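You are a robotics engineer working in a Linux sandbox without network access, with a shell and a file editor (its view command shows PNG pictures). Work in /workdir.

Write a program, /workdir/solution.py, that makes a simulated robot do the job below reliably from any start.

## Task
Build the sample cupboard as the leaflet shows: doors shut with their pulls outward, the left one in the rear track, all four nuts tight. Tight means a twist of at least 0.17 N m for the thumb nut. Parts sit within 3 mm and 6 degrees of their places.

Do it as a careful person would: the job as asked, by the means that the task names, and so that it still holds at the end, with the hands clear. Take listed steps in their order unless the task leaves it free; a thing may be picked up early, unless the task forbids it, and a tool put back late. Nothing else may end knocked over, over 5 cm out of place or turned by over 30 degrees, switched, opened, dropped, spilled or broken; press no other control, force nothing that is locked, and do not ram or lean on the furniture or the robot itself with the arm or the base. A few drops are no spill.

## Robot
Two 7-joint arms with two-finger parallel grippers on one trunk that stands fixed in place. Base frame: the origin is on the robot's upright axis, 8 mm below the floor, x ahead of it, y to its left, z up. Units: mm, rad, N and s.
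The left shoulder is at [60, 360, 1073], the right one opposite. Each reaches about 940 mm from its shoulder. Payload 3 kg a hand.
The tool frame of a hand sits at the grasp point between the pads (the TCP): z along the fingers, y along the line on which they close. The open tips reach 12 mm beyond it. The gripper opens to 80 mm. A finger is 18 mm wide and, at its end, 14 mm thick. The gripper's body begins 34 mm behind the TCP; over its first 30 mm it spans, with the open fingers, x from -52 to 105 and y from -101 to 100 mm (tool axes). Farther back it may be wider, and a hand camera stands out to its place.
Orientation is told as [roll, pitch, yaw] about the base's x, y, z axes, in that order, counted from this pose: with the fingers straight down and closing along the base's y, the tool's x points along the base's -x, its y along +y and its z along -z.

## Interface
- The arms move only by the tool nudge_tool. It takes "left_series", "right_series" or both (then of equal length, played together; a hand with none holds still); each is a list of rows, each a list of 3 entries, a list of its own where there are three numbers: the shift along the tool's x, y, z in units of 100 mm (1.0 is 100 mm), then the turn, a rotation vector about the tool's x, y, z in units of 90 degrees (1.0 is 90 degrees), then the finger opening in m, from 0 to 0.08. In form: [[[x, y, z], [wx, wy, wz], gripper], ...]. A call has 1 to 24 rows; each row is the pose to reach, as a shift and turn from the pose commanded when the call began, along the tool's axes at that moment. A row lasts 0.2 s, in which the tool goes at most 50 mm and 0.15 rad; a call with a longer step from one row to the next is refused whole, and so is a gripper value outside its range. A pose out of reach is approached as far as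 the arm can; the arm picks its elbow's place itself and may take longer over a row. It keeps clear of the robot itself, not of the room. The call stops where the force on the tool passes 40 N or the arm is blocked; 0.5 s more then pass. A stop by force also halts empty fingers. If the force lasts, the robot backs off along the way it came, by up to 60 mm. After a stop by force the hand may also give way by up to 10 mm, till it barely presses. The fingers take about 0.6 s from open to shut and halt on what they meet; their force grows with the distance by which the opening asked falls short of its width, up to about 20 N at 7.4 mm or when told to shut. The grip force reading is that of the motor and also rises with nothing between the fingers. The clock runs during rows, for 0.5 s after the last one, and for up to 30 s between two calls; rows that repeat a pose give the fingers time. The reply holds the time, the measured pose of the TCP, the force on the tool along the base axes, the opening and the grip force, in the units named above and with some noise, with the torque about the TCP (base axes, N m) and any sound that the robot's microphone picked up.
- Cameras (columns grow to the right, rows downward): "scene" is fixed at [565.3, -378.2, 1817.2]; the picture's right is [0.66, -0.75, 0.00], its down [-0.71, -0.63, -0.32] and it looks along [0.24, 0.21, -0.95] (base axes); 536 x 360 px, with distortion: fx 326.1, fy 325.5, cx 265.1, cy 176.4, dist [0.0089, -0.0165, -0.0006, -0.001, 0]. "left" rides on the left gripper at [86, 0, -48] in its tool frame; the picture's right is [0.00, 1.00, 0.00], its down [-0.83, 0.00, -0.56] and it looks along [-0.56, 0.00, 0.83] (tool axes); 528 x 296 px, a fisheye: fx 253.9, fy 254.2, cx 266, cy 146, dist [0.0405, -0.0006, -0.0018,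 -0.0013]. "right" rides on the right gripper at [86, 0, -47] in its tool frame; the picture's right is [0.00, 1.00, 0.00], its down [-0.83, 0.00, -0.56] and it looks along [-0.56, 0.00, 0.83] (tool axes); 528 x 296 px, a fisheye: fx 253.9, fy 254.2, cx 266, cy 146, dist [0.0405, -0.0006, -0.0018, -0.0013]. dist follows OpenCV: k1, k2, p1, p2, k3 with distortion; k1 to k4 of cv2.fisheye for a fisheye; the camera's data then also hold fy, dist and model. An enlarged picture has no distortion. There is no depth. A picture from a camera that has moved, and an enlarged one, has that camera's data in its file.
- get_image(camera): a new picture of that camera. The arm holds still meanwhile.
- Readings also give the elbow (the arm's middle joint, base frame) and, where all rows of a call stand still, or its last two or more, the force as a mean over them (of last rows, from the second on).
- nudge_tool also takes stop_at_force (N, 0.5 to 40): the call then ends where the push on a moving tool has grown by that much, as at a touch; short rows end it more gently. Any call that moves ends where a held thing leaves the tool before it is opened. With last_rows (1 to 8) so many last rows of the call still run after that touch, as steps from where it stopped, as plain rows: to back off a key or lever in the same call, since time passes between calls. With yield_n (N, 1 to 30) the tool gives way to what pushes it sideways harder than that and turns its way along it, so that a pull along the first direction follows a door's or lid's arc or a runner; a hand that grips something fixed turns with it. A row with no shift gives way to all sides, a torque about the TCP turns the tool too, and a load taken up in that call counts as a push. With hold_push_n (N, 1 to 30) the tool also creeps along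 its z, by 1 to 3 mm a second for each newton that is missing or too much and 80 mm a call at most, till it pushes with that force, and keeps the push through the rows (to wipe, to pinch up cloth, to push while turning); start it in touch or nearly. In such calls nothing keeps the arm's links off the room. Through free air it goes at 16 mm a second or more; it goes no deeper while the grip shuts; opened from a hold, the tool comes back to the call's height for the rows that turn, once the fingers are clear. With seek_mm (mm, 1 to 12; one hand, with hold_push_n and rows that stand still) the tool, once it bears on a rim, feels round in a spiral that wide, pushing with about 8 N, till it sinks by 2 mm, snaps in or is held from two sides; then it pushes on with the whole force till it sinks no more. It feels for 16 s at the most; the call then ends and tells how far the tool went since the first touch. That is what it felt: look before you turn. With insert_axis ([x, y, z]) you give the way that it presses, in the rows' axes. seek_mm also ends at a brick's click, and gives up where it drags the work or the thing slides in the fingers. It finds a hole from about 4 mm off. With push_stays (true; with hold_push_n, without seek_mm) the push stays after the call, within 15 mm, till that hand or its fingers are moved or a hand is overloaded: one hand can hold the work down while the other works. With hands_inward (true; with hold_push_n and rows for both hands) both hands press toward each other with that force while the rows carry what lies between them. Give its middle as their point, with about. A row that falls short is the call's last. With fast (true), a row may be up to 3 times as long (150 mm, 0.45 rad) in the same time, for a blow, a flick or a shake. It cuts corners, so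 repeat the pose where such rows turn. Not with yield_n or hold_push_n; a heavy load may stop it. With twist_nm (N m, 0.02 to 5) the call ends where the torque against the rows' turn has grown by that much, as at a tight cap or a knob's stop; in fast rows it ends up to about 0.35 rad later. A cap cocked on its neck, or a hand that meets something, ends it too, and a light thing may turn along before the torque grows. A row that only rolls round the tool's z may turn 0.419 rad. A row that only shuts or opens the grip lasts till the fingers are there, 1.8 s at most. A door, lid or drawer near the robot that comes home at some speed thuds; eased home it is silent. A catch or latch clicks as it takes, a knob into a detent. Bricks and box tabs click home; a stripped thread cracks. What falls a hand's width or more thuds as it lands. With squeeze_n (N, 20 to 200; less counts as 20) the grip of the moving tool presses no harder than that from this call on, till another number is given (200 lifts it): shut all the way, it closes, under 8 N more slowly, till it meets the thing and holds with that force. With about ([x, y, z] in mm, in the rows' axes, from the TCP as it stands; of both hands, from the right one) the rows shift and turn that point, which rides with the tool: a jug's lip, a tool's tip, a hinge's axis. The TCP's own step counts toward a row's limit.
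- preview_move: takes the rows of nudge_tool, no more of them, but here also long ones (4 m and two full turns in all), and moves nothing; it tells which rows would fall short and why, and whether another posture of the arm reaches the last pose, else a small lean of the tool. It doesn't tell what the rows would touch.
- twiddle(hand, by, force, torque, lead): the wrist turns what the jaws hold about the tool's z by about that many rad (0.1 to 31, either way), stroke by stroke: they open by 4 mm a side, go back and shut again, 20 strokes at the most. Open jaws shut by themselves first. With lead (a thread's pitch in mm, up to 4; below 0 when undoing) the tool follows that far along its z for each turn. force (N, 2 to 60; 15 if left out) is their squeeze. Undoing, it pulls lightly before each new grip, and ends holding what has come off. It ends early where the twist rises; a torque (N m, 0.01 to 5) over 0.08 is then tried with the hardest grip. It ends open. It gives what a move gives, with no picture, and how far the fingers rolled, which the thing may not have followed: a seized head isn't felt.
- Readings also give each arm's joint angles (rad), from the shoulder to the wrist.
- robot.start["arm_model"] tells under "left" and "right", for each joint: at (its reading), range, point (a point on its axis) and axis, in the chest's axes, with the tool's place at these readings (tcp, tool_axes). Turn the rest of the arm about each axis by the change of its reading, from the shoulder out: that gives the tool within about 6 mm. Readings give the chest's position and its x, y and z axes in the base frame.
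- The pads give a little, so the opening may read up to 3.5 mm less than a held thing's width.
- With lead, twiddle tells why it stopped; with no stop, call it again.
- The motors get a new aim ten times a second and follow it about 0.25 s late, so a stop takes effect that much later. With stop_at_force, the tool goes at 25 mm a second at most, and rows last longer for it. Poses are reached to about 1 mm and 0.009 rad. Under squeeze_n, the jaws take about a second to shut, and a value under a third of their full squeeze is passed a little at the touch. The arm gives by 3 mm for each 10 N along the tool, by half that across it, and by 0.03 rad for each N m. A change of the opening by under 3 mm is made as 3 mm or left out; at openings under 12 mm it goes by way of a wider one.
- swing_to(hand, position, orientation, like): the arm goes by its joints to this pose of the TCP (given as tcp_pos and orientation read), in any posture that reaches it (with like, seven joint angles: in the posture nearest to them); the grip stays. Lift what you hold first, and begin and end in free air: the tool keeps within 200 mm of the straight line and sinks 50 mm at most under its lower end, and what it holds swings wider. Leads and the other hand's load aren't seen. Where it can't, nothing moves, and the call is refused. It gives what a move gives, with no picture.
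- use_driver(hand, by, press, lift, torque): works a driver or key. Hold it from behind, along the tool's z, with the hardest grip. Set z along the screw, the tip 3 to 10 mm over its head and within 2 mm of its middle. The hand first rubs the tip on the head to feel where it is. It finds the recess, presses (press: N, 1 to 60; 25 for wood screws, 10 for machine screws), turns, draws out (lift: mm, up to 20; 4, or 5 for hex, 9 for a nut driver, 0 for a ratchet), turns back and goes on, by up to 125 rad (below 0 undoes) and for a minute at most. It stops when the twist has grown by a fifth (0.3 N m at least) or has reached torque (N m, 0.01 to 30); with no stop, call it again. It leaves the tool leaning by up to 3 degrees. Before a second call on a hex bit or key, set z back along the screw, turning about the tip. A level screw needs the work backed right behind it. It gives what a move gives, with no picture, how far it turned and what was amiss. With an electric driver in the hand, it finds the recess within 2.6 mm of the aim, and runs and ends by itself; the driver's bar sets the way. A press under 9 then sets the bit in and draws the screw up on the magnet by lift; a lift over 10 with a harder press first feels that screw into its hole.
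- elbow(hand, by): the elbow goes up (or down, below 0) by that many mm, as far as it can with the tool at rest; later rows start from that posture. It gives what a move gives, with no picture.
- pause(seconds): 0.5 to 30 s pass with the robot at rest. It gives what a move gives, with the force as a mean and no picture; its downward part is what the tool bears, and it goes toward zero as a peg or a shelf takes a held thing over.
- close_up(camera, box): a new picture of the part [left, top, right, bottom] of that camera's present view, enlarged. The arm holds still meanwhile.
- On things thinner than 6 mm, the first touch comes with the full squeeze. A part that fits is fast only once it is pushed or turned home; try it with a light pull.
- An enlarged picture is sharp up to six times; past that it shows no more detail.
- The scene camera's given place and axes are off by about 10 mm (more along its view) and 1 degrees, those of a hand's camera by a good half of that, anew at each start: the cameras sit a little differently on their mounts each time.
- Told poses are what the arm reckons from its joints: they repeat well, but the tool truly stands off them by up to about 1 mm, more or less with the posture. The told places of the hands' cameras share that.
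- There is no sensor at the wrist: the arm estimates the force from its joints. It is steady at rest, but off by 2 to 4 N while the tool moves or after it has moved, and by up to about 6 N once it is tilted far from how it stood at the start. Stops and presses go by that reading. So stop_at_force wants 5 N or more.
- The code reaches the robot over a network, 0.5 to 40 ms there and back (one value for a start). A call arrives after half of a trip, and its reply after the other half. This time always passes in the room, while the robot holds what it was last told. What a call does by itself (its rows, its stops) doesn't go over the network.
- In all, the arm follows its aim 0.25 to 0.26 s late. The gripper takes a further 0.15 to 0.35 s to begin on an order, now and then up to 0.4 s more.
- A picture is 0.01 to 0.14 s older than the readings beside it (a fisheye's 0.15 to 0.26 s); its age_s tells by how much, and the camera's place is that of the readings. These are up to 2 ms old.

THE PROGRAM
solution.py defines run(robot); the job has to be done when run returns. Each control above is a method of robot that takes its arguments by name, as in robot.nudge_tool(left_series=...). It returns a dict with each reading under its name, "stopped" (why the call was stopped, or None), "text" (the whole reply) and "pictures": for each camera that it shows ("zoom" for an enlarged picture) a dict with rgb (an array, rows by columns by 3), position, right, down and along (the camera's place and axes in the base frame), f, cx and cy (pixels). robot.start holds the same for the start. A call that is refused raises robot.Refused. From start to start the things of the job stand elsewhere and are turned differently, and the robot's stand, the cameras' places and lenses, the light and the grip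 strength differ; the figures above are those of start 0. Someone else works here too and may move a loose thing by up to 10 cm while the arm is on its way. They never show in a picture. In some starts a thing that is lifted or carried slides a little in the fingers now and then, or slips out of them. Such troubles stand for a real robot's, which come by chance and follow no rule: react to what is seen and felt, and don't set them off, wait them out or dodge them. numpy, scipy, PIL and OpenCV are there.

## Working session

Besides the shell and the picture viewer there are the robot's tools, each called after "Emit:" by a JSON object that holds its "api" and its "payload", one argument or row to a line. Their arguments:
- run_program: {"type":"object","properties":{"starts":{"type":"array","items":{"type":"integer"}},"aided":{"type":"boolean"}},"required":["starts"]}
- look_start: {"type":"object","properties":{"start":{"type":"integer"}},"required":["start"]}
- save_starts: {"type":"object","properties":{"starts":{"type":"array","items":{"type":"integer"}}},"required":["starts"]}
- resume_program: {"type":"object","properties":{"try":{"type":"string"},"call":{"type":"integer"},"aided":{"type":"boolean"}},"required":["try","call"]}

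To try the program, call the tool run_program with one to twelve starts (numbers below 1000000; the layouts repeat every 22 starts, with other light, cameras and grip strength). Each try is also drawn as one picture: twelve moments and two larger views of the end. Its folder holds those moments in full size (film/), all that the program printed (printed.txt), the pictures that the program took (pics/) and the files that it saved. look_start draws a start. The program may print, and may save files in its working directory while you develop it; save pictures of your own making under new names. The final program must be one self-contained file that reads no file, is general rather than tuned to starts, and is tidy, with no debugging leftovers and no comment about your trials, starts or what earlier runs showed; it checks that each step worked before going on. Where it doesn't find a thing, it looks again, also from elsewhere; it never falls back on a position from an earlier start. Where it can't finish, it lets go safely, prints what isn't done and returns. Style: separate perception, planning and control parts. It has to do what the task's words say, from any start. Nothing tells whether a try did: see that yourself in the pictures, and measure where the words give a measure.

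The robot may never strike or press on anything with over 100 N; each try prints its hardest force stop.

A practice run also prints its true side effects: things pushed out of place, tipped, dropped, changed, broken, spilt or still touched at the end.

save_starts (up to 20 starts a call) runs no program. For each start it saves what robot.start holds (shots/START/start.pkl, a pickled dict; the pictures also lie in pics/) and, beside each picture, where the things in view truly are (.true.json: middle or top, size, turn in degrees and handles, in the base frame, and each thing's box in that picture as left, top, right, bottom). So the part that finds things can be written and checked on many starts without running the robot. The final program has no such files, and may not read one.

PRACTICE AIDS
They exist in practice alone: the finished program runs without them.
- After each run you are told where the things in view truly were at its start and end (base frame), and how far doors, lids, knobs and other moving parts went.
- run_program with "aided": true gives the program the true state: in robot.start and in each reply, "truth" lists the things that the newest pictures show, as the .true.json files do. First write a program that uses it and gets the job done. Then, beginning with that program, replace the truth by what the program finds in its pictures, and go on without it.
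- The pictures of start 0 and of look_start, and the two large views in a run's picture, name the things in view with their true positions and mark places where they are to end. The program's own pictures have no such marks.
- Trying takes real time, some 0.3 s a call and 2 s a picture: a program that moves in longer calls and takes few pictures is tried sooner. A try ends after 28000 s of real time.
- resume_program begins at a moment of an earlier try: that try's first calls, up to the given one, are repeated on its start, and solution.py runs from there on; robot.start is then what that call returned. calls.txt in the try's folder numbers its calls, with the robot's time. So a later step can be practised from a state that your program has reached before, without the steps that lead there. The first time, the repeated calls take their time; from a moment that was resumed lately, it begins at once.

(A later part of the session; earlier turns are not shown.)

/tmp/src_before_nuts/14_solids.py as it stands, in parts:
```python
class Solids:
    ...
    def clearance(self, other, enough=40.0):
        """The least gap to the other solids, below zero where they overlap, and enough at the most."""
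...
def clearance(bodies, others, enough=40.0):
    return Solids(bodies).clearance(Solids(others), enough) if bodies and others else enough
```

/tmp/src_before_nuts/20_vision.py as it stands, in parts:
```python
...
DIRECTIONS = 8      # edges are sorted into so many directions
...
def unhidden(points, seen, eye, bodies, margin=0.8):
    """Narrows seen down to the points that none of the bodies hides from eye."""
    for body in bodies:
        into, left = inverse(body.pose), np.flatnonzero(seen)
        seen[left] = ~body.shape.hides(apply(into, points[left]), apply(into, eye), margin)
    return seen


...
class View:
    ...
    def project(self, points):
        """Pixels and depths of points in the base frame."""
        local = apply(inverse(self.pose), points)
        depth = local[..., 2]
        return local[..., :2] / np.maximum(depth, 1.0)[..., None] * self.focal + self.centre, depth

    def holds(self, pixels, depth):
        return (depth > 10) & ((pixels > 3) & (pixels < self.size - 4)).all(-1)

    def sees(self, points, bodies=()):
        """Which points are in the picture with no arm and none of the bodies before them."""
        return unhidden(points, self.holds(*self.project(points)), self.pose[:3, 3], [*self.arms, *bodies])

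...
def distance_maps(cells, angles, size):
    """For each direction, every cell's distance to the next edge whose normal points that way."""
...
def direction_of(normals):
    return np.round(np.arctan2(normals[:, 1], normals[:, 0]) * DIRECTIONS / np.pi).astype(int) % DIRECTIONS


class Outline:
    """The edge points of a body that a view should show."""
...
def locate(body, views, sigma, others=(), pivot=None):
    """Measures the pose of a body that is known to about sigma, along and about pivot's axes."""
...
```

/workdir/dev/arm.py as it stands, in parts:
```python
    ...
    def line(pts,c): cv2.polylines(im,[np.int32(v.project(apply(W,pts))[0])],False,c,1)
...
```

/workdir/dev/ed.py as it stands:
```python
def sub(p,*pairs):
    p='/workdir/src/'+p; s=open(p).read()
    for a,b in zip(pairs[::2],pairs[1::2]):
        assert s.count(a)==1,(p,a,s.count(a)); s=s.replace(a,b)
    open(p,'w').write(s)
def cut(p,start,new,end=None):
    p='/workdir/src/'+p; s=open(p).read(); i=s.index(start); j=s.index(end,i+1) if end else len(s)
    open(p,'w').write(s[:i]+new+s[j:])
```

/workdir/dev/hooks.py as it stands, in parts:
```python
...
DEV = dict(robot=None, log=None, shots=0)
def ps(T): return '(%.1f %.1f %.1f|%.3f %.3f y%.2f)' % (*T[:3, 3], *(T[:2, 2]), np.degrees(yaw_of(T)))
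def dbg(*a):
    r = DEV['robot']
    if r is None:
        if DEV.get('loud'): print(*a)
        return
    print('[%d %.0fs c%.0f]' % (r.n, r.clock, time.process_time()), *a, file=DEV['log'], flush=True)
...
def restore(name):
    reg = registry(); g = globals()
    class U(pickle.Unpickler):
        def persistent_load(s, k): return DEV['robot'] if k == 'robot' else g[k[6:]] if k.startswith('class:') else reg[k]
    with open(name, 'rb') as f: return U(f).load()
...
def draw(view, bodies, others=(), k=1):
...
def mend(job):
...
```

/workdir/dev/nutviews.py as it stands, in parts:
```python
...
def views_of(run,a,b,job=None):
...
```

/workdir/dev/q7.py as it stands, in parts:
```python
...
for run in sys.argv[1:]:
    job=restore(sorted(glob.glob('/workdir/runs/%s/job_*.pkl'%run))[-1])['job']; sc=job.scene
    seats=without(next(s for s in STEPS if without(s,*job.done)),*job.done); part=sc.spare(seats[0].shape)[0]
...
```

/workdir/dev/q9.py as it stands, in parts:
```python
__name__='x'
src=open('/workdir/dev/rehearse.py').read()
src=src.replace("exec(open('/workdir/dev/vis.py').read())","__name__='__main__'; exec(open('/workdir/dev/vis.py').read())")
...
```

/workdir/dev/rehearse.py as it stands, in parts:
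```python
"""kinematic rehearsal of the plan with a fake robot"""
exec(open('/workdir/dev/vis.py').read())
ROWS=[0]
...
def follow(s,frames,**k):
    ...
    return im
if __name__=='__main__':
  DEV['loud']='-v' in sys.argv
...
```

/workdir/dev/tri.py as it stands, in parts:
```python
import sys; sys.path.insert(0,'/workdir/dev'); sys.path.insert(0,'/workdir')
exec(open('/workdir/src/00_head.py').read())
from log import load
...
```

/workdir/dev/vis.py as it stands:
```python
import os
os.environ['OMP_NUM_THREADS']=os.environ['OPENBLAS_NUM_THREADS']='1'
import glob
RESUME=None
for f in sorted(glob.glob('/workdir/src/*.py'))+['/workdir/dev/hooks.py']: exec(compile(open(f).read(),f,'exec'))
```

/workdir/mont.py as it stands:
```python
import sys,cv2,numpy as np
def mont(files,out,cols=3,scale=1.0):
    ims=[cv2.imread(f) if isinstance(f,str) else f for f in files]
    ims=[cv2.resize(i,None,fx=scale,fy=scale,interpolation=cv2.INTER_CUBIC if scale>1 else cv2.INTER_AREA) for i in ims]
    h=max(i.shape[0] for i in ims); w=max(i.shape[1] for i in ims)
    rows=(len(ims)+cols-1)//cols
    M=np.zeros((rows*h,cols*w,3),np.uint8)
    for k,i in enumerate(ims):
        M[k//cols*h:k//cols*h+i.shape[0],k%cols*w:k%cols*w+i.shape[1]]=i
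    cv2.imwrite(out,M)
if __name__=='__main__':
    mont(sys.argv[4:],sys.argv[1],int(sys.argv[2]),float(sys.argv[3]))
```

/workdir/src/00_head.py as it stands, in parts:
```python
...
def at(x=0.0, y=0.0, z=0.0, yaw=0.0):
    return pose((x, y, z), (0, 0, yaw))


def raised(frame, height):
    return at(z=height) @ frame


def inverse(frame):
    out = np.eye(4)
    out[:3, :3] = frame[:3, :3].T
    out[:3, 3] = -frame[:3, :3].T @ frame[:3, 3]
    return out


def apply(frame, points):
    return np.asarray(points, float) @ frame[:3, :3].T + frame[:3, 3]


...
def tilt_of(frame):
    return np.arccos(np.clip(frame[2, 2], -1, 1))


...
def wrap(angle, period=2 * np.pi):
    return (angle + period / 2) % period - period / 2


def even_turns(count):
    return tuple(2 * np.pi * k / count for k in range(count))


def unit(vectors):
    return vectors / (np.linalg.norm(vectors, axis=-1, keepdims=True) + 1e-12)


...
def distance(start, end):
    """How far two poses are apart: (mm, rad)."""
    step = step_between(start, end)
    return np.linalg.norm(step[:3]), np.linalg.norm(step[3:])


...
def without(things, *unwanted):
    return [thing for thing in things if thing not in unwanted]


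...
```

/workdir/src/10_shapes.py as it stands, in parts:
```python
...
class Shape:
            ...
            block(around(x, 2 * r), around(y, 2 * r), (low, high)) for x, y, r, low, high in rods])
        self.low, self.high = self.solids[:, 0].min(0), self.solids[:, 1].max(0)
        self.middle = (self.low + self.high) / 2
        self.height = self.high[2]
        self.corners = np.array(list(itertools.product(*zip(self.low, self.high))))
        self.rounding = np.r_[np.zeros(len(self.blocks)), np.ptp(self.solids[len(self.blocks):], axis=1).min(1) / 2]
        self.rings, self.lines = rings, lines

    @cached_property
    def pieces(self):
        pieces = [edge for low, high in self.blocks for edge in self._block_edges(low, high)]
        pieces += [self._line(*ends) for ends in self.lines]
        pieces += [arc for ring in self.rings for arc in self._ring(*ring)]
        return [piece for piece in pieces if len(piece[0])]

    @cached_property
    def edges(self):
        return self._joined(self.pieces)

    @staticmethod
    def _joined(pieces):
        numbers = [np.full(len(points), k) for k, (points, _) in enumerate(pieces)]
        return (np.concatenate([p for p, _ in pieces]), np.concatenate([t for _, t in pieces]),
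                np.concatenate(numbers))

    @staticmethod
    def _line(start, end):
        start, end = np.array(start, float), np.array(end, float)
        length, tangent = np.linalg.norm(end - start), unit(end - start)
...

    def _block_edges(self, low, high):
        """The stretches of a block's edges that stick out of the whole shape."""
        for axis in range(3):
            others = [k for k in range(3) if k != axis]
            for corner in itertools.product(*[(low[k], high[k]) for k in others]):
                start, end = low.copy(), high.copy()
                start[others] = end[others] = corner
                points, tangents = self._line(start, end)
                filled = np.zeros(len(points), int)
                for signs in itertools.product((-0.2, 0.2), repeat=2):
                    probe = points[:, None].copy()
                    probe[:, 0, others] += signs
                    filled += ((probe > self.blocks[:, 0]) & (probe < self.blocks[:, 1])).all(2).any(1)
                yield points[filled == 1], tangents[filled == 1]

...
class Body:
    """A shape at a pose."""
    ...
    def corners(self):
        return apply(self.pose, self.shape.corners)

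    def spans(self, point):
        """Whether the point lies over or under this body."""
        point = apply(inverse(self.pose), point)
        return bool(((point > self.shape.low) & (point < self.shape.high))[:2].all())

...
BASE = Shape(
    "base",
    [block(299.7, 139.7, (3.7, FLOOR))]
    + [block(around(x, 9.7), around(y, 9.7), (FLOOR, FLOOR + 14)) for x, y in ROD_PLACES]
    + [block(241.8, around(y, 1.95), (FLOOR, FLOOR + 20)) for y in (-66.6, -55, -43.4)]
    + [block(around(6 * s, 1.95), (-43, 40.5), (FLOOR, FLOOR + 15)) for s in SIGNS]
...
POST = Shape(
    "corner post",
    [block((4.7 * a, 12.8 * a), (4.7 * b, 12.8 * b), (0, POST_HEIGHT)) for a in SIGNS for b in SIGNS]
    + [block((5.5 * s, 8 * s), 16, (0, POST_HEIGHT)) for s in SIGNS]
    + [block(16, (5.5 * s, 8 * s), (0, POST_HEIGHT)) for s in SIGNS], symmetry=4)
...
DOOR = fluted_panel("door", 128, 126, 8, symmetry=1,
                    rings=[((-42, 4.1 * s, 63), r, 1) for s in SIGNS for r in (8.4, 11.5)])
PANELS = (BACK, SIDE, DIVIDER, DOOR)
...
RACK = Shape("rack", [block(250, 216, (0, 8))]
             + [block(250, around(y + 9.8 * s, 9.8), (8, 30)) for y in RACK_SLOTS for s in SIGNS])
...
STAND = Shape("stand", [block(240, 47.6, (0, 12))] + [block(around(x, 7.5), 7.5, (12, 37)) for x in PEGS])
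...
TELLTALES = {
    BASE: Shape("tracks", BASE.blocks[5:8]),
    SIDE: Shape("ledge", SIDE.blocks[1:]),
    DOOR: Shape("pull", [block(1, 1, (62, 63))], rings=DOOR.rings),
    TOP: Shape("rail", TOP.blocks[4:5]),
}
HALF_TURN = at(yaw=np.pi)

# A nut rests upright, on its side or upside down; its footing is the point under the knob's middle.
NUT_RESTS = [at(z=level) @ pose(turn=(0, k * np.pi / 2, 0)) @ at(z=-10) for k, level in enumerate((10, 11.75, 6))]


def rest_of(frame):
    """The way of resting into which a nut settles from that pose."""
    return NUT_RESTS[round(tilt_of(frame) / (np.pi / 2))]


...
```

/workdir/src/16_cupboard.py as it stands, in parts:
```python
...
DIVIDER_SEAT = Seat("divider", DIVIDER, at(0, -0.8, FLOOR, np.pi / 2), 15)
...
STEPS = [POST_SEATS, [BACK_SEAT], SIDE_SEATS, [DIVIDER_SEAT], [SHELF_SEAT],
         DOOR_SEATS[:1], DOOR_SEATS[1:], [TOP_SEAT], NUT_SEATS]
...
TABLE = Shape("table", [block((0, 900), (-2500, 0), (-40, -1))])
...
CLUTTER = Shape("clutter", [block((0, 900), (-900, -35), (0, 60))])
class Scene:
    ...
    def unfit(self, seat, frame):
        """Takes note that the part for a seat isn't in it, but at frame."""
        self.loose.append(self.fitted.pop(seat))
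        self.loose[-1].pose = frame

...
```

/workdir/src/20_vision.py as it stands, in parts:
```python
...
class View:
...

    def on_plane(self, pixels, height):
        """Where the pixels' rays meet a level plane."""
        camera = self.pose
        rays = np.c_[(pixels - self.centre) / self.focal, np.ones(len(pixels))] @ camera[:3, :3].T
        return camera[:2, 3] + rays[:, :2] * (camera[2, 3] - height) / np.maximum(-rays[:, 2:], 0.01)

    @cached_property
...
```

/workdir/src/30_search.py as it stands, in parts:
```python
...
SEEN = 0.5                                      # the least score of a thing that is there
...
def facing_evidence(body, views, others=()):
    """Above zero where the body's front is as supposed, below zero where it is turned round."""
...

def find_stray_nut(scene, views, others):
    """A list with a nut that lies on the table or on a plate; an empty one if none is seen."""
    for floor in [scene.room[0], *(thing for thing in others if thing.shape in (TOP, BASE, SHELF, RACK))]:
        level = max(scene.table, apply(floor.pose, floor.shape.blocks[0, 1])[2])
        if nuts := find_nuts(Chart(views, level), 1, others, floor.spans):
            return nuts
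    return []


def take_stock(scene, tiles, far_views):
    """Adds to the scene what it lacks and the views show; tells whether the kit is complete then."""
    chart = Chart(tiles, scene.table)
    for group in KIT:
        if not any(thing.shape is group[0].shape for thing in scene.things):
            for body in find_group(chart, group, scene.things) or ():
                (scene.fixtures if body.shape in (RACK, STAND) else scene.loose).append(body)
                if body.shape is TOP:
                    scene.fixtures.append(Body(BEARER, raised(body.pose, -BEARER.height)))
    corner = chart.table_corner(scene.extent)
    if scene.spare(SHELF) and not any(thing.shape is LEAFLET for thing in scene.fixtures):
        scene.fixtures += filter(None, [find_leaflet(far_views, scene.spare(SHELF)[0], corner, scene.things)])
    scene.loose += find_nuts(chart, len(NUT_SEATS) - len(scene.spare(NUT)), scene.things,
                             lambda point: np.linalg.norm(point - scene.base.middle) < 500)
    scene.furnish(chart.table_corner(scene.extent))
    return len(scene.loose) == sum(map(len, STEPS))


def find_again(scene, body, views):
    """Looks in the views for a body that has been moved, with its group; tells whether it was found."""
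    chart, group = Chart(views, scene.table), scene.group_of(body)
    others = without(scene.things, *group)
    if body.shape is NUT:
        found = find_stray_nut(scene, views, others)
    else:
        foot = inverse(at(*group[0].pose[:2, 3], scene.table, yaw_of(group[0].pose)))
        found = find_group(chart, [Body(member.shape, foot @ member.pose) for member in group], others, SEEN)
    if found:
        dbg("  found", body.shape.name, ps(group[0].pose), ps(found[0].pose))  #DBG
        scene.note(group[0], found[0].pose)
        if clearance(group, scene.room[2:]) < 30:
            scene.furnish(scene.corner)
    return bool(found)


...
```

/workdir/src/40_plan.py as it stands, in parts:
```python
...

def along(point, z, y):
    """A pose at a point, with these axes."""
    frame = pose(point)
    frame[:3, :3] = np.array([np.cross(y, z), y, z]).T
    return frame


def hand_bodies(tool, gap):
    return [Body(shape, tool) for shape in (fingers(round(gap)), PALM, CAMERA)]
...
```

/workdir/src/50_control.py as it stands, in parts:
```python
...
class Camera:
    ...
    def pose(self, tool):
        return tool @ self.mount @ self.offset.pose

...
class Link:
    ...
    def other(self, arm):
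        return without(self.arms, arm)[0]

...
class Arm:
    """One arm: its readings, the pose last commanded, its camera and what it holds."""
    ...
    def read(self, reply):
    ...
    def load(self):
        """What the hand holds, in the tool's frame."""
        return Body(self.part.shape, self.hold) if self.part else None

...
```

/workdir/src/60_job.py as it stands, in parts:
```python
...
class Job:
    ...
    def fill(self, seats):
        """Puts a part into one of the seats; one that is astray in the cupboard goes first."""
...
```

```bash
cd /workdir && cat > dev/carries.py <<'E'
"""records where parts are carried, then drops them in my own rough physics model"""
import sys; A=sys.argv[1:]; __name__='x'
exec(open('/workdir/dev/rehearse.py').read())
import mujoco
def geoms(shape):
    s=''.join('<geom type="box" pos="%f %f %f" size="%f %f %f"/>'%(*(lo+hi)/2e3,*(hi-lo)/2e3) for lo,hi in shape.blocks)
    return s+''.join('<geom type="cylinder" pos="%f %f %f" size="%f %f"/>'%(x/1e3,y/1e3,(a+b)/2e3,r/1e3,(b-a)/2e3) for x,y,r,a,b in shape.rods)
def body(shape,T,free=''):
    q=Rotation.from_matrix(T[:3,:3]).as_quat()
    return '<body pos="%f %f %f" quat="%f %f %f %f">%s%s</body>'%(*T[:3,3]/1e3,q[3],*q[:3],free,geoms(shape))
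def drop(shape,T,v,fixed,rng):
    m=mujoco.MjModel.from_xml_string('<mujoco><option timestep="0.001" cone="elliptic"/><default><geom friction="0.5" density="500" solref="0.005 1"/></default><worldbody>'+body(shape,T,'<freejoint/>')+''.join(body(s,raised(P,1) if s is TABLE else P) for s,P in fixed)+'</worldbody></mujoco>')
    d=mujoco.MjData(m); d.qvel[:3]=v/1e3; d.qvel[3:]=rng.normal(size=3)*0.3; mujoco.mj_step(m,d,2000)
    return pose(d.qpos[:3]*1e3,Rotation.from_quat(np.r_[d.qpos[4:7],d.qpos[3]]).as_rotvec())
REC=[]
def follow2(s,frames,**k):
    if s.part and s.part.shape is not BASE and not k:
        for a,b in zip([s.aim]+list(frames),frames):
            if distance(a,b)[0]>0.5: CUR.append((s.part,b@s.hold,((b-a)@s.hold)[:3,3]/0.25,s.side))
    return follow(s,frames,**k)
Arm.follow=follow2
for run in A:
    rng=np.random.default_rng(0); out=[]
    for f in sorted(glob.glob('/workdir/runs/%s/job_*.pkl'%run))[1:12]:
        job=restore(f)['job']; mend(job); sc=job.scene; CUR=[]; before={id(b):(b.shape,b.pose) for b in sc.obstacles if b.shape is not CLUTTER}; order=[id(b) for b in sc.loose]
        job.fill(next(without(st,*job.done) for st in STEPS if without(st,*job.done)))
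        for i in rng.choice(len(CUR),6):
            part,T,v,side=CUR[i]
            out.append(dict(job=f,index=order.index(id(part)),name=part.shape.name,side=side,start=T,end=drop(part.shape,T,v*rng.uniform(0.3,1),[x for k,x in before.items() if k!=id(part)],rng)))
    pickle.dump(out,open('/tmp/drops_%s.pkl'%run,'wb'))
E
time (python3 dev/carries.py 030_start15{7,8,9} 030_start16{0,1} & python3 dev/carries.py 030_start16{2,3,4,5}; wait)
cat > dev/dropstat.py <<'E'
exec(open('/workdir/dev/vis.py').read())
import collections
D=[d for f in sorted(glob.glob('/tmp/drops_*.pkl')) for d in pickle.load(open(f,'rb'))]
def case(d):
    job=restore(d['job'])['job']; mend(job); part=job.scene.loose[d['index']]; part.pose=d['end']; return job,part
def kind(sc,part):
    T=part.pose; low=part.corners[:,2].min()-sc.table
    if low<-50: return 'floor'
    where='base' if sc.base.spans(part.middle) else 'rack' if any(b.shape is RACK and b.spans(part.middle) for b in sc.fixtures) else 'stand' if any(b.shape is STAND and b.spans(part.middle) for b in sc.fixtures) else 'table'
    if part.shape in PANELS:
        lean=np.arcsin(abs(T[2,1])); spin=abs(wrap(np.arctan2(T[2,0],T[2,2]),np.pi))
        k='flat' if lean>1.25 else ('lean1.0' if lean>0.8 else 'lean.5' if lean>0.2 else 'up')+('-spun' if spin>0.6 else '')
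        if k=='flat': k+='-high' if low>60 else ''
    else:
        t=tilt_of(T); t=min(t,np.pi-t) if part.shape is POST else t; k='tilt%.1f'%(round(t/0.4)*0.4)+('-high' if low>60 else '')
    return k+'@'+where
if __name__=='__main__':
    C=collections.defaultdict(collections.Counter)
    for d in D: job,part=case(d); C[d['name']][kind(job.scene,part)]+=1
    for n,c in C.items(): print(n,sum(c.values()),' '.join('%s:%d'%(k,round(100*v/sum(c.values()))) for k,v in c.most_common(10)))
E
python3 dev/dropstat.py
```

```text
corner post 162 tilt1.6@table:32 tilt0.0@stand:22 tilt0.0@base:10 tilt1.6@base:10 tilt0.0@table:7 tilt1.6@stand:6 floor:4 tilt0.4@table:2 tilt1.2@base:2 tilt1.2@table:1
back panel 54 up@rack:31 lean.5@rack:20 flat@table:17 lean1.0@table:11 lean.5@table:6 up@table:4 up@base:2 lean1.0-spun@table:2 flat@base:2 lean.5@base:2
side panel 108 up@rack:25 flat@table:15 flat@base:7 up@base:6 lean.5@table:6 lean1.0-spun@table:6 up-spun@table:6 up@table:5 lean1.0@table:4 floor:3
divider 54 up@rack:31 up@base:17 flat@rack:17 flat@base:13 lean1.0@table:7 flat@table:4 lean.5@table:4 lean1.0@base:4 up-spun@rack:2 up-spun@table:2
shelf 54 tilt0.0@table:59 tilt0.0-high@base:24 tilt0.8@base:6 tilt0.4-high@base:4 tilt3.2@table:4 tilt0.8-high@base:2 tilt0.4@table:2
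door 108 up@rack:42 floor:12 flat@rack:10 lean.5@rack:9 up-spun@table:8 flat@table:7 lean1.0@base:3 up@base:2 lean.5-spun@table:2 lean1.0@table:2
top 54 tilt0.0@table:57 tilt0.0-high@base:33 tilt0.4@table:7 tilt0.4@stand:2
real	2m4.706s
user	3m41.192s
sys	0m0.130s
/workdir/dev/dropstat.py:11: RuntimeWarning: invalid value encountered in arcsin
  lean=np.arcsin(abs(T[2,1])); spin=abs(wrap(np.arctan2(T[2,0],T[2,2]),np.pi))
```

```bash
cd /workdir && rm -rf /tmp/src_before_fallen && cp -r src /tmp/src_before_fallen && cat > src/32_fallen.py <<'E'
# ======================================================================
# Perception: finding a part that has gone astray
# ======================================================================


class Novelty:
    """The edges in a view that none of the known bodies explains."""

    def __init__(self, view, known):
        self.view, self.eye = view, view.pose[:3, 3]
        outlines = [Outline(body, view, without(known, body), 2.0) for body in known]
        cells, normals = np.concatenate([o.pixels for o in outlines]), np.concatenate([o.normals for o in outlines])
        explained = distance_maps(np.int32(cells + 0.5), np.arctan2(normals[:, 1], normals[:, 0]), view.size)
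        pixels, angles = view.edges
        new = explained[direction_of(np.c_[np.cos(angles), np.sin(angles)]), pixels[:, 1], pixels[:, 0]] > 2.5
        new &= view.sees(self.eye + 200 * view.rays(pixels))
        self.nearness = 1 / (1 + (np.float32(distance_maps(pixels[new], angles[new], view.size)) / 3) ** 2)
        drawing = np.zeros(view.size[::-1], np.uint8)
        drawing[pixels[new, 1], pixels[new, 0]] = 255
        lines = cv2.HoughLinesP(drawing, 1, 0.01, 16, minLineLength=22, maxLineGap=4)
        self.lines = view.rays(np.reshape([] if lines is None else lines, (-1, 2, 2)))

    def support(self, points, tangents):
        """From 0 to 1 for each point: how near it shows to such an edge of its direction."""
        pixels, depth = self.view.project(points)
        run = self.view.project(points + tangents)[0] - pixels
        directions = direction_of(run.reshape(-1, 2)[:, ::-1] * (1, -1)).reshape(depth.shape)
        cells = np.int32(pixels.clip(0, self.view.size - 1) + 0.49)
        return self.nearness[directions, cells[..., 1], cells[..., 0]] * self.view.holds(pixels, depth)


def novel_lines(novelties, table, count):
    """The ends of the straight edges over the table on which the views agree best."""
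    found = []
    for novelty in novelties:
        others = without(novelties, novelty)
        normals = [np.cross(other.lines[:, 0], other.lines[:, 1]) for other in others]
        offsets = np.concatenate([normal @ (other.eye - novelty.eye) for normal, other in zip(normals, others)])
        for rays in novelty.lines:
            ends = novelty.eye + rays * (offsets[:, None] / (np.concatenate(normals) @ rays.T + 1e-12))[..., None]
            ends = ends[((ends[..., 2] > table - 4) & (ends[..., 2] < table + 260)).all(1)]
            run = ends[:, 1:] - ends[:, :1]
            points = ends[:, :1] + run * np.linspace(0, 1, 7)[:, None]
            if len(ends):
                rates = sum(other.support(points, unit(run)).mean(1) ** 2 for other in others)
                found.append((rates.max() * np.sqrt(np.linalg.norm(rays[1] - rays[0])), ends[rates.argmax()]))
    lines = []
    for _, ends in sorted(found, key=lambda line: -line[0]):
        if all(np.linalg.norm((ends - line).mean(0)) > 10 for line in lines):
            lines.append(ends)
    return lines[:count]


def poses_along(shape, ends, novelties):
    """(rate, pose) for the best ways to lay one of a shape's long edges on a line, end to end."""
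    def axis_frame(point, tangent):
        return along(point, tangent, unit(np.cross(tangent, (0.6, 0.5, 0.4))))

    edges = [(points, tangents) for points, tangents in shape.pieces if len(points) > 60]
    points, tangents = (np.concatenate(column) for column in zip(*edges))
    points, tangents = points[::len(points) // 40], tangents[::len(points) // 40]
    corners = [inverse(axis_frame(edge[k], sign * way[0])) for edge, way in edges for k, sign in ((0, 1), (-1, -1))]
    anchors = [axis_frame(start, unit(end - start)) @ at(yaw=yaw) for start, end in (ends, ends[::-1]) for yaw in even_turns(63)]
    frames = (np.array(anchors)[:, None] @ np.array(corners)).reshape(-1, 4, 4)
    turns = frames[:, :3, :3].transpose(0, 2, 1)
    rates = sum(novelty.support(points @ turns + frames[:, None, :3, 3], tangents @ turns).mean(1) for novelty in novelties)
    return [(rates[k], frames[k]) for k in np.argsort(-rates)[:12]]


def find_tumbled(scene, part, views):
    """A list with the part, however it lies or leans; an empty one if the views don't agree on it."""
    shape, others = part.shape, without(scene.things, part)
    novelties, solid = [Novelty(view, others) for view in views], [*others, scene.room[0]]
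    guesses = [guess for ends in novel_lines(novelties, scene.table, 20) for guess in poses_along(shape, ends, novelties)]
    bodies = []
    for _, frame in sorted(guesses, key=lambda guess: -guess[0]):
        body = Body(shape, frame)
        if clearance([body], solid) > -7 and all(np.linalg.norm(body.middle - other.middle) > 6 for other in bodies):
            bodies.append(body)
    best, found = SEEN, []
    for body in bodies[:8]:
        fit = locate(body, views, (4, 4, 4, 0.05, 0.05, 0.05), others, body.pose @ at(*shape.middle))
        body.pose = min((fit.pose @ flip for flip in flips_of(shape)), key=tilt_of)
        dbg("  tumbled", shape.name, ps(body.pose), round(fit.score, 2), round(clearance([body], solid), 1))  #DBG
        if fit.score > best and abs(clearance([body], solid)) < 4:
            best, found = fit.score, [body]
    if found and shape in TELLTALES and facing_evidence(*found, views, others) < 0:
        found[0].pose = found[0].pose @ HALF_TURN
    return found


E
python3 - <<'E'
exec(open('/workdir/dev/ed.py').read())
s=open('src/30_search.py').read()
i=s.index('def find_stray_nut'); j=s.index('def take_stock'); k=s.index('def find_again'); 
stray=s[i:j]; rest=s[k:]
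open('src/30_search.py','w').write(s[:i]+s[j:k])
open('src/32_fallen.py','a').write(stray+rest)
sub('20_vision.py','''    def on_plane(self, pixels, height):
        """Where the pixels' rays meet a level plane."""
        camera = self.pose
        rays = np.c_[(pixels - self.centre) / self.focal, np.ones(len(pixels))] @ camera[:3, :3].T
        return camera[:2, 3] + rays[:, :2] * (camera[2, 3] - height) / np.maximum(-rays[:, 2:], 0.01)
''','''    def rays(self, pixels):
        return (pixels - self.centre) / self.focal @ self.pose[:3, :2].T + self.pose[:3, 2]

    def on_plane(self, pixels, height):
        """Where the pixels' rays meet a level plane."""
        eye, rays = self.pose[:3, 3], self.rays(pixels)
        return eye[:2] + rays[:, :2] * (eye[2] - height) / np.maximum(-rays[:, 2:], 0.01)
''')
al='''def along(point, z, y):
    """A pose at a point, with these axes."""
    frame = pose(point)
    frame[:3, :3] = np.array([np.cross(y, z), y, z]).T
    return frame


'''
sub('40_plan.py',al,'')
sub('00_head.py','def raised(frame, height):',al+'def raised(frame, height):')
sub('10_shapes.py','''HALF_TURN = at(yaw=np.pi)

''','''HALF_TURN = at(yaw=np.pi)


def flips_of(shape):
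    """The ways up in which a shape is the same: posts and panels may be turned over."""
    over = pose((0, 0, shape.height), (np.pi, 0, 0) if shape is DOOR else (0, np.pi, 0))
    return [at(), over] if shape in (POST, *PANELS) else [at()]


''')
E
cat dev/nutviews.py | head -20
```

```text
exec(open('/workdir/dev/vis.py').read())
def views_of(run,a,b,job=None):
    d='/workdir/runs/'+run; job=job or restore(sorted(glob.glob(d+'/job_*.pkl'),key=lambda f:f[-8:])[0])['job']; L=load(d); out=[]
    for n,kw,r in L[1:]:
        if not isinstance(r,dict): continue
        for arm in job.arms: arm.part=None; arm.read(r)
        if n=='close_up':
            p=dict(r['pictures']['zoom']); k=int(p['file'].split('/')[-1][:4])
            if a<=k<=b:
                arm=job.arms[SIDES.index(kw['camera'])]; p['file']=d+'/v/'+p['file'].split('/')[-1]; p['rgb']=cv2.imread(p['file'])[:,:,::-1]
                v=View(p,arm.camera.offset,hand_bodies(arm.tool,arm.gap)[:2]+arm.link.other(arm).bodies()[:6]); v.n=k; v.truth=r.get('truth'); v.side=arm.side; out.append(v)
    return job,out
def crop(v,p,mm=40,size=200):
    px,dep=v.project(np.array(p,float)); w=int(2*mm*v.focal/dep)
    return cv2.resize(cv2.getRectSubPix(np.uint8(v.image.clip(0,255))[:,:,::-1],(w,w),tuple(map(float,px))),(size,size),interpolation=cv2.INTER_CUBIC)
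```

```bash
cd /workdir && cat > dev/t1.py <<'E'
exec(open('/workdir/dev/nutviews.py').read()); DEV['loud']=True
job=restore('runs/030_start155/job_0499.pkl')['job']; sc=restore('runs/030_start155/inspect_0555.pkl')['scene']
job,V=views_of('030_start155',547,576,job); V=[v for v in V if v.n in(547,555,569,576)]
part=sc.fitted[DIVIDER_SEAT]; sc.unfit(DIVIDER_SEAT,part.pose)
t=time.time(); f=find_tumbled(sc,part,V); print(time.time()-t,[b.middle for b in f])
ims=[]
for v in V:
    im=draw(v,f,without(sc.things,part)); N=Novelty(v,without(sc.things,part)); print(len(N.lines),v.size)
    for r in N.lines: cv2.line(im,*[tuple(map(int,p)) for p in v.project(N.eye+100*r)[0]],(255,0,0),1)
    ims.append(im)
for i,im in enumerate(ims): cv2.imwrite('/tmp/t%d.png'%i,im)
E
python3 dev/t1.py && python3 mont.py /tmp/a.png 2 0.9 /tmp/t[0-3].png
```

```text
  tumbled divider (633.5 -166.8 798.7|0.107 0.994 y108.82) 0.71 -8.2
  tumbled divider (635.2 -138.8 749.5|0.023 -0.001 y83.64) 0.68 -9.0
  tumbled divider (632.5 -181.7 795.0|0.099 0.989 y89.40) 0.71 -9.7
  tumbled divider (637.3 -124.0 747.4|0.007 -0.087 y83.65) 0.64 -9.6
  tumbled divider (652.9 30.5 758.2|0.034 0.062 y84.19) 0.48 -7.6
  tumbled divider (651.2 4.8 791.6|0.085 0.996 y157.40) 0.54 -8.6
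  tumbled divider (479.3 -173.6 806.7|0.075 0.996 y-172.55) 0.43 17.3
  tumbled divider (510.5 -71.0 817.6|0.088 0.996 y0.29) 0.4 5.9
3.3123245239257812 []
84 [528 528]
96 [528 528]
52 [528 528]
69 [528 528]
```

View /tmp/a.png

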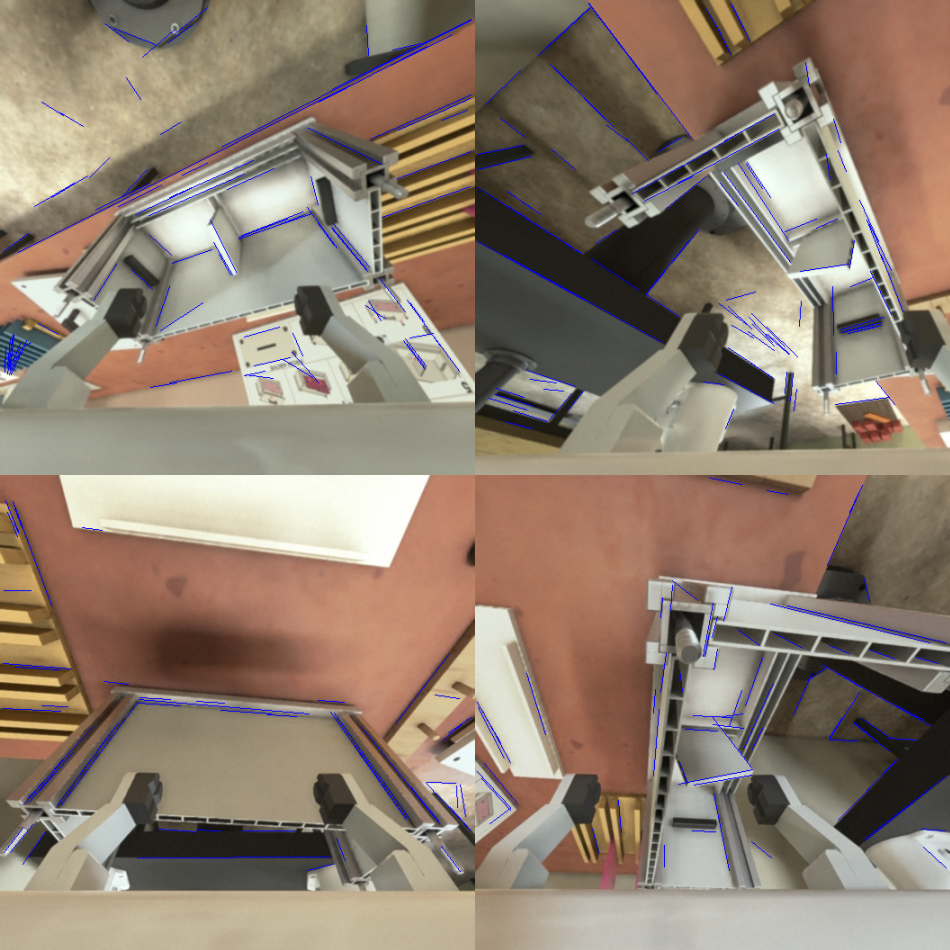

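```bash
cd /workdir && python3 - <<'E'
exec(open('/workdir/dev/ed.py').read())
sub('10_shapes.py','''    @staticmethod
    def _joined(pieces):''','''    @cached_property
    def creases(self):
        return self._joined([edge for low, high in self.blocks for edge in self._block_edges(low, high, 3)] or self.pieces)

    @staticmethod
    def _joined(pieces):''','''    def _block_edges(self, low, high):
        """The stretches of a block's edges that stick out of the whole shape."""''','''    def _block_edges(self, low, high, quarters=1):
        """The stretches of a block's edges that the whole shape surrounds by so many quarters."""''','yield points[filled == 1], tangents[filled == 1]','yield points[filled == quarters], tangents[filled == quarters]')
cut('32_fallen.py','class Novelty:','''class Novelty:
    """The edges in a view that none of the known bodies explains."""

    def __init__(self, view, known):
        self.view, self.known, self.eye = view, known, view.pose[:3, 3]
        sets = [(apply(body.pose, points), tangents @ body.pose[:3, :3].T)
                for body in known for points, tangents, _ in (body.shape.edges, body.shape.creases)]
        cells, normals, inside = self._traces(*map(np.concatenate, zip(*sets)))
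        explained = distance_maps(cells[inside], np.arctan2(normals[inside, 1], normals[inside, 0]), view.size)
        pixels, angles = view.edges
        new = explained[direction_of(np.c_[np.cos(angles), np.sin(angles)]), pixels[:, 1], pixels[:, 0]] > 2.5
        new &= view.sees(self.eye + 200 * view.rays(pixels))
        self.nearness = 1 / (1 + (np.float32(distance_maps(pixels[new], angles[new], view.size)) / 3) ** 2)
        drawing = np.zeros(view.size[::-1], np.uint8)
        drawing[pixels[new, 1], pixels[new, 0]] = 255
        lines = cv2.HoughLinesP(drawing, 1, 0.01, 16, minLineLength=22, maxLineGap=4)
        self.lines = view.rays(np.reshape([] if lines is None else lines, (-1, 2, 2)))

    def _traces(self, points, tangents):
        """The pixels and normals of points on edges, and which of them are in the picture."""
        pixels, depth = self.view.project(points)
        normals = (self.view.project(points + tangents)[0] - pixels)[..., ::-1] * (1, -1)
        return np.int32(pixels.clip(0, self.view.size - 1) + 0.49), normals, self.view.holds(pixels, depth)

    def support(self, points, tangents, careful=False):
        """From 0 to 1 for each row of points: how near they show to such edges; if careful, hidden ones don't count."""
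        cells, normals, seen = self._traces(points, tangents)
        if careful:
            seen = unhidden(points.reshape(-1, 3), seen.ravel(), self.eye, self.known, -1.0).reshape(seen.shape)
        return (self.nearness[direction_of(normals), cells[..., 1], cells[..., 0]] * seen).mean(1)


def novel_lines(novelties, table, count):
    """The ends of the straight edges over the table on which the views agree best."""
    def rates(ends, careful=False):
        run = ends[:, 1:] - ends[:, :1]
        points = ends[:, :1] + run * np.linspace(0, 1, 7)[:, None]
        return sum(novelty.support(points, unit(run), careful) ** 2 for novelty in novelties)

    found = [np.zeros((0, 2, 3))]
    for novelty, other in itertools.permutations(novelties, 2):
        normals = np.cross(other.lines[:, 0], other.lines[:, 1])
        for rays in novelty.lines:
            depths = (normals @ (other.eye - novelty.eye))[:, None] / (normals @ rays.T + 1e-12)
            ends = novelty.eye + rays * depths[..., None]
            local = apply(inverse(table.pose), ends)
            ends = ends[((local > (0, -np.inf, -4)) & (local < (500, 0, 260))).all((1, 2))]
            found.append(ends[np.argsort(-rates(ends))[:2]])
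    found, lines = np.concatenate(found), []
    lengths = np.linalg.norm(found[:, 1] - found[:, 0], axis=1).clip(0, 80)
    for ends in found[np.argsort(-(rates(found, True) - 1) * np.sqrt(lengths))]:
        if len(lines) < count and all(np.linalg.norm((ends - line).mean(0)) > 10 for line in lines):
            lines.append(ends)
    return lines


def poses_along(shape, lines, novelties):
    """Ways to lay one of a shape's long edges on one of the lines, end to end, the likeliest first."""
    def axis_frame(point, tangent):
        return along(point, tangent, unit(np.cross(tangent, (0.6, 0.5, 0.4))))

    def likeliest(frames, careful=False):
        turns = frames[:, :3, :3].transpose(0, 2, 1)
        rates = sum(novelty.support(points @ turns + frames[:, None, :3, 3], tangents @ turns, careful) for novelty in novelties)
        return frames[np.argsort(-rates)]

    edges = [edge for edge in shape.pieces if len(edge[0]) > 60]
    points, tangents = (np.concatenate(column)[::sum(map(len, column)) // 40] for column in zip(*edges))
    corners = np.array([inverse(axis_frame(edge[k], sign * way[0])) for edge, way in edges for k, sign in ((0, 1), (-1, -1))])
    turns = (np.array([at(yaw=yaw) for yaw in even_turns(63)])[:, None] @ corners).reshape(-1, 4, 4)
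    guesses = [likeliest(axis_frame(start, unit(end - start)) @ turns)[:20] for ends in lines for start, end in (ends, ends[::-1])]
    return likeliest(np.reshape(guesses, (-1, 4, 4)), True)


''','def find_tumbled')
sub('32_fallen.py','''    guesses = [guess for ends in novel_lines(novelties, scene.table, 20) for guess in poses_along(shape, ends, novelties)]
    bodies = []
    for _, frame in sorted(guesses, key=lambda guess: -guess[0]):
''','''    bodies = []
    for frame in poses_along(shape, novel_lines(novelties, scene.room[0], 20), novelties):
''')
sub('20_vision.py','np.arctan2(normals[:, 1], normals[:, 0]) * DIRECTIONS','np.arctan2(normals[..., 1], normals[..., 0]) * DIRECTIONS')
E
python3 dev/t1.py
```

```text
  tumbled divider (564.8 -42.5 791.2|0.962 -0.082 y174.30) 0.83 -0.3
  tumbled divider (609.8 -45.5 773.3|-0.258 0.014 y-4.48) 0.61 -6.8
  tumbled divider (505.2 -31.7 823.7|0.294 -0.946 y-159.58) 0.4 40.0
  tumbled divider (600.1 -42.4 770.7|-0.256 -0.019 y174.01) 0.58 -2.6
  tumbled divider (503.8 -68.6 815.2|0.896 0.252 y103.28) 0.42 40.0
  tumbled divider (602.1 -42.4 771.1|-0.249 -0.024 y-5.54) 0.49 -2.5
  tumbled divider (564.8 -42.4 791.3|0.963 -0.083 y174.53) 0.83 -0.3
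  tumbled divider (513.4 -78.1 864.1|0.188 -0.981 y11.92) 0.36 10.8
4.048353433609009 [array([597.54, -45.2 , 800.02])]
63 [528 528]
67 [528 528]
32 [528 528]
39 [528 528]
```

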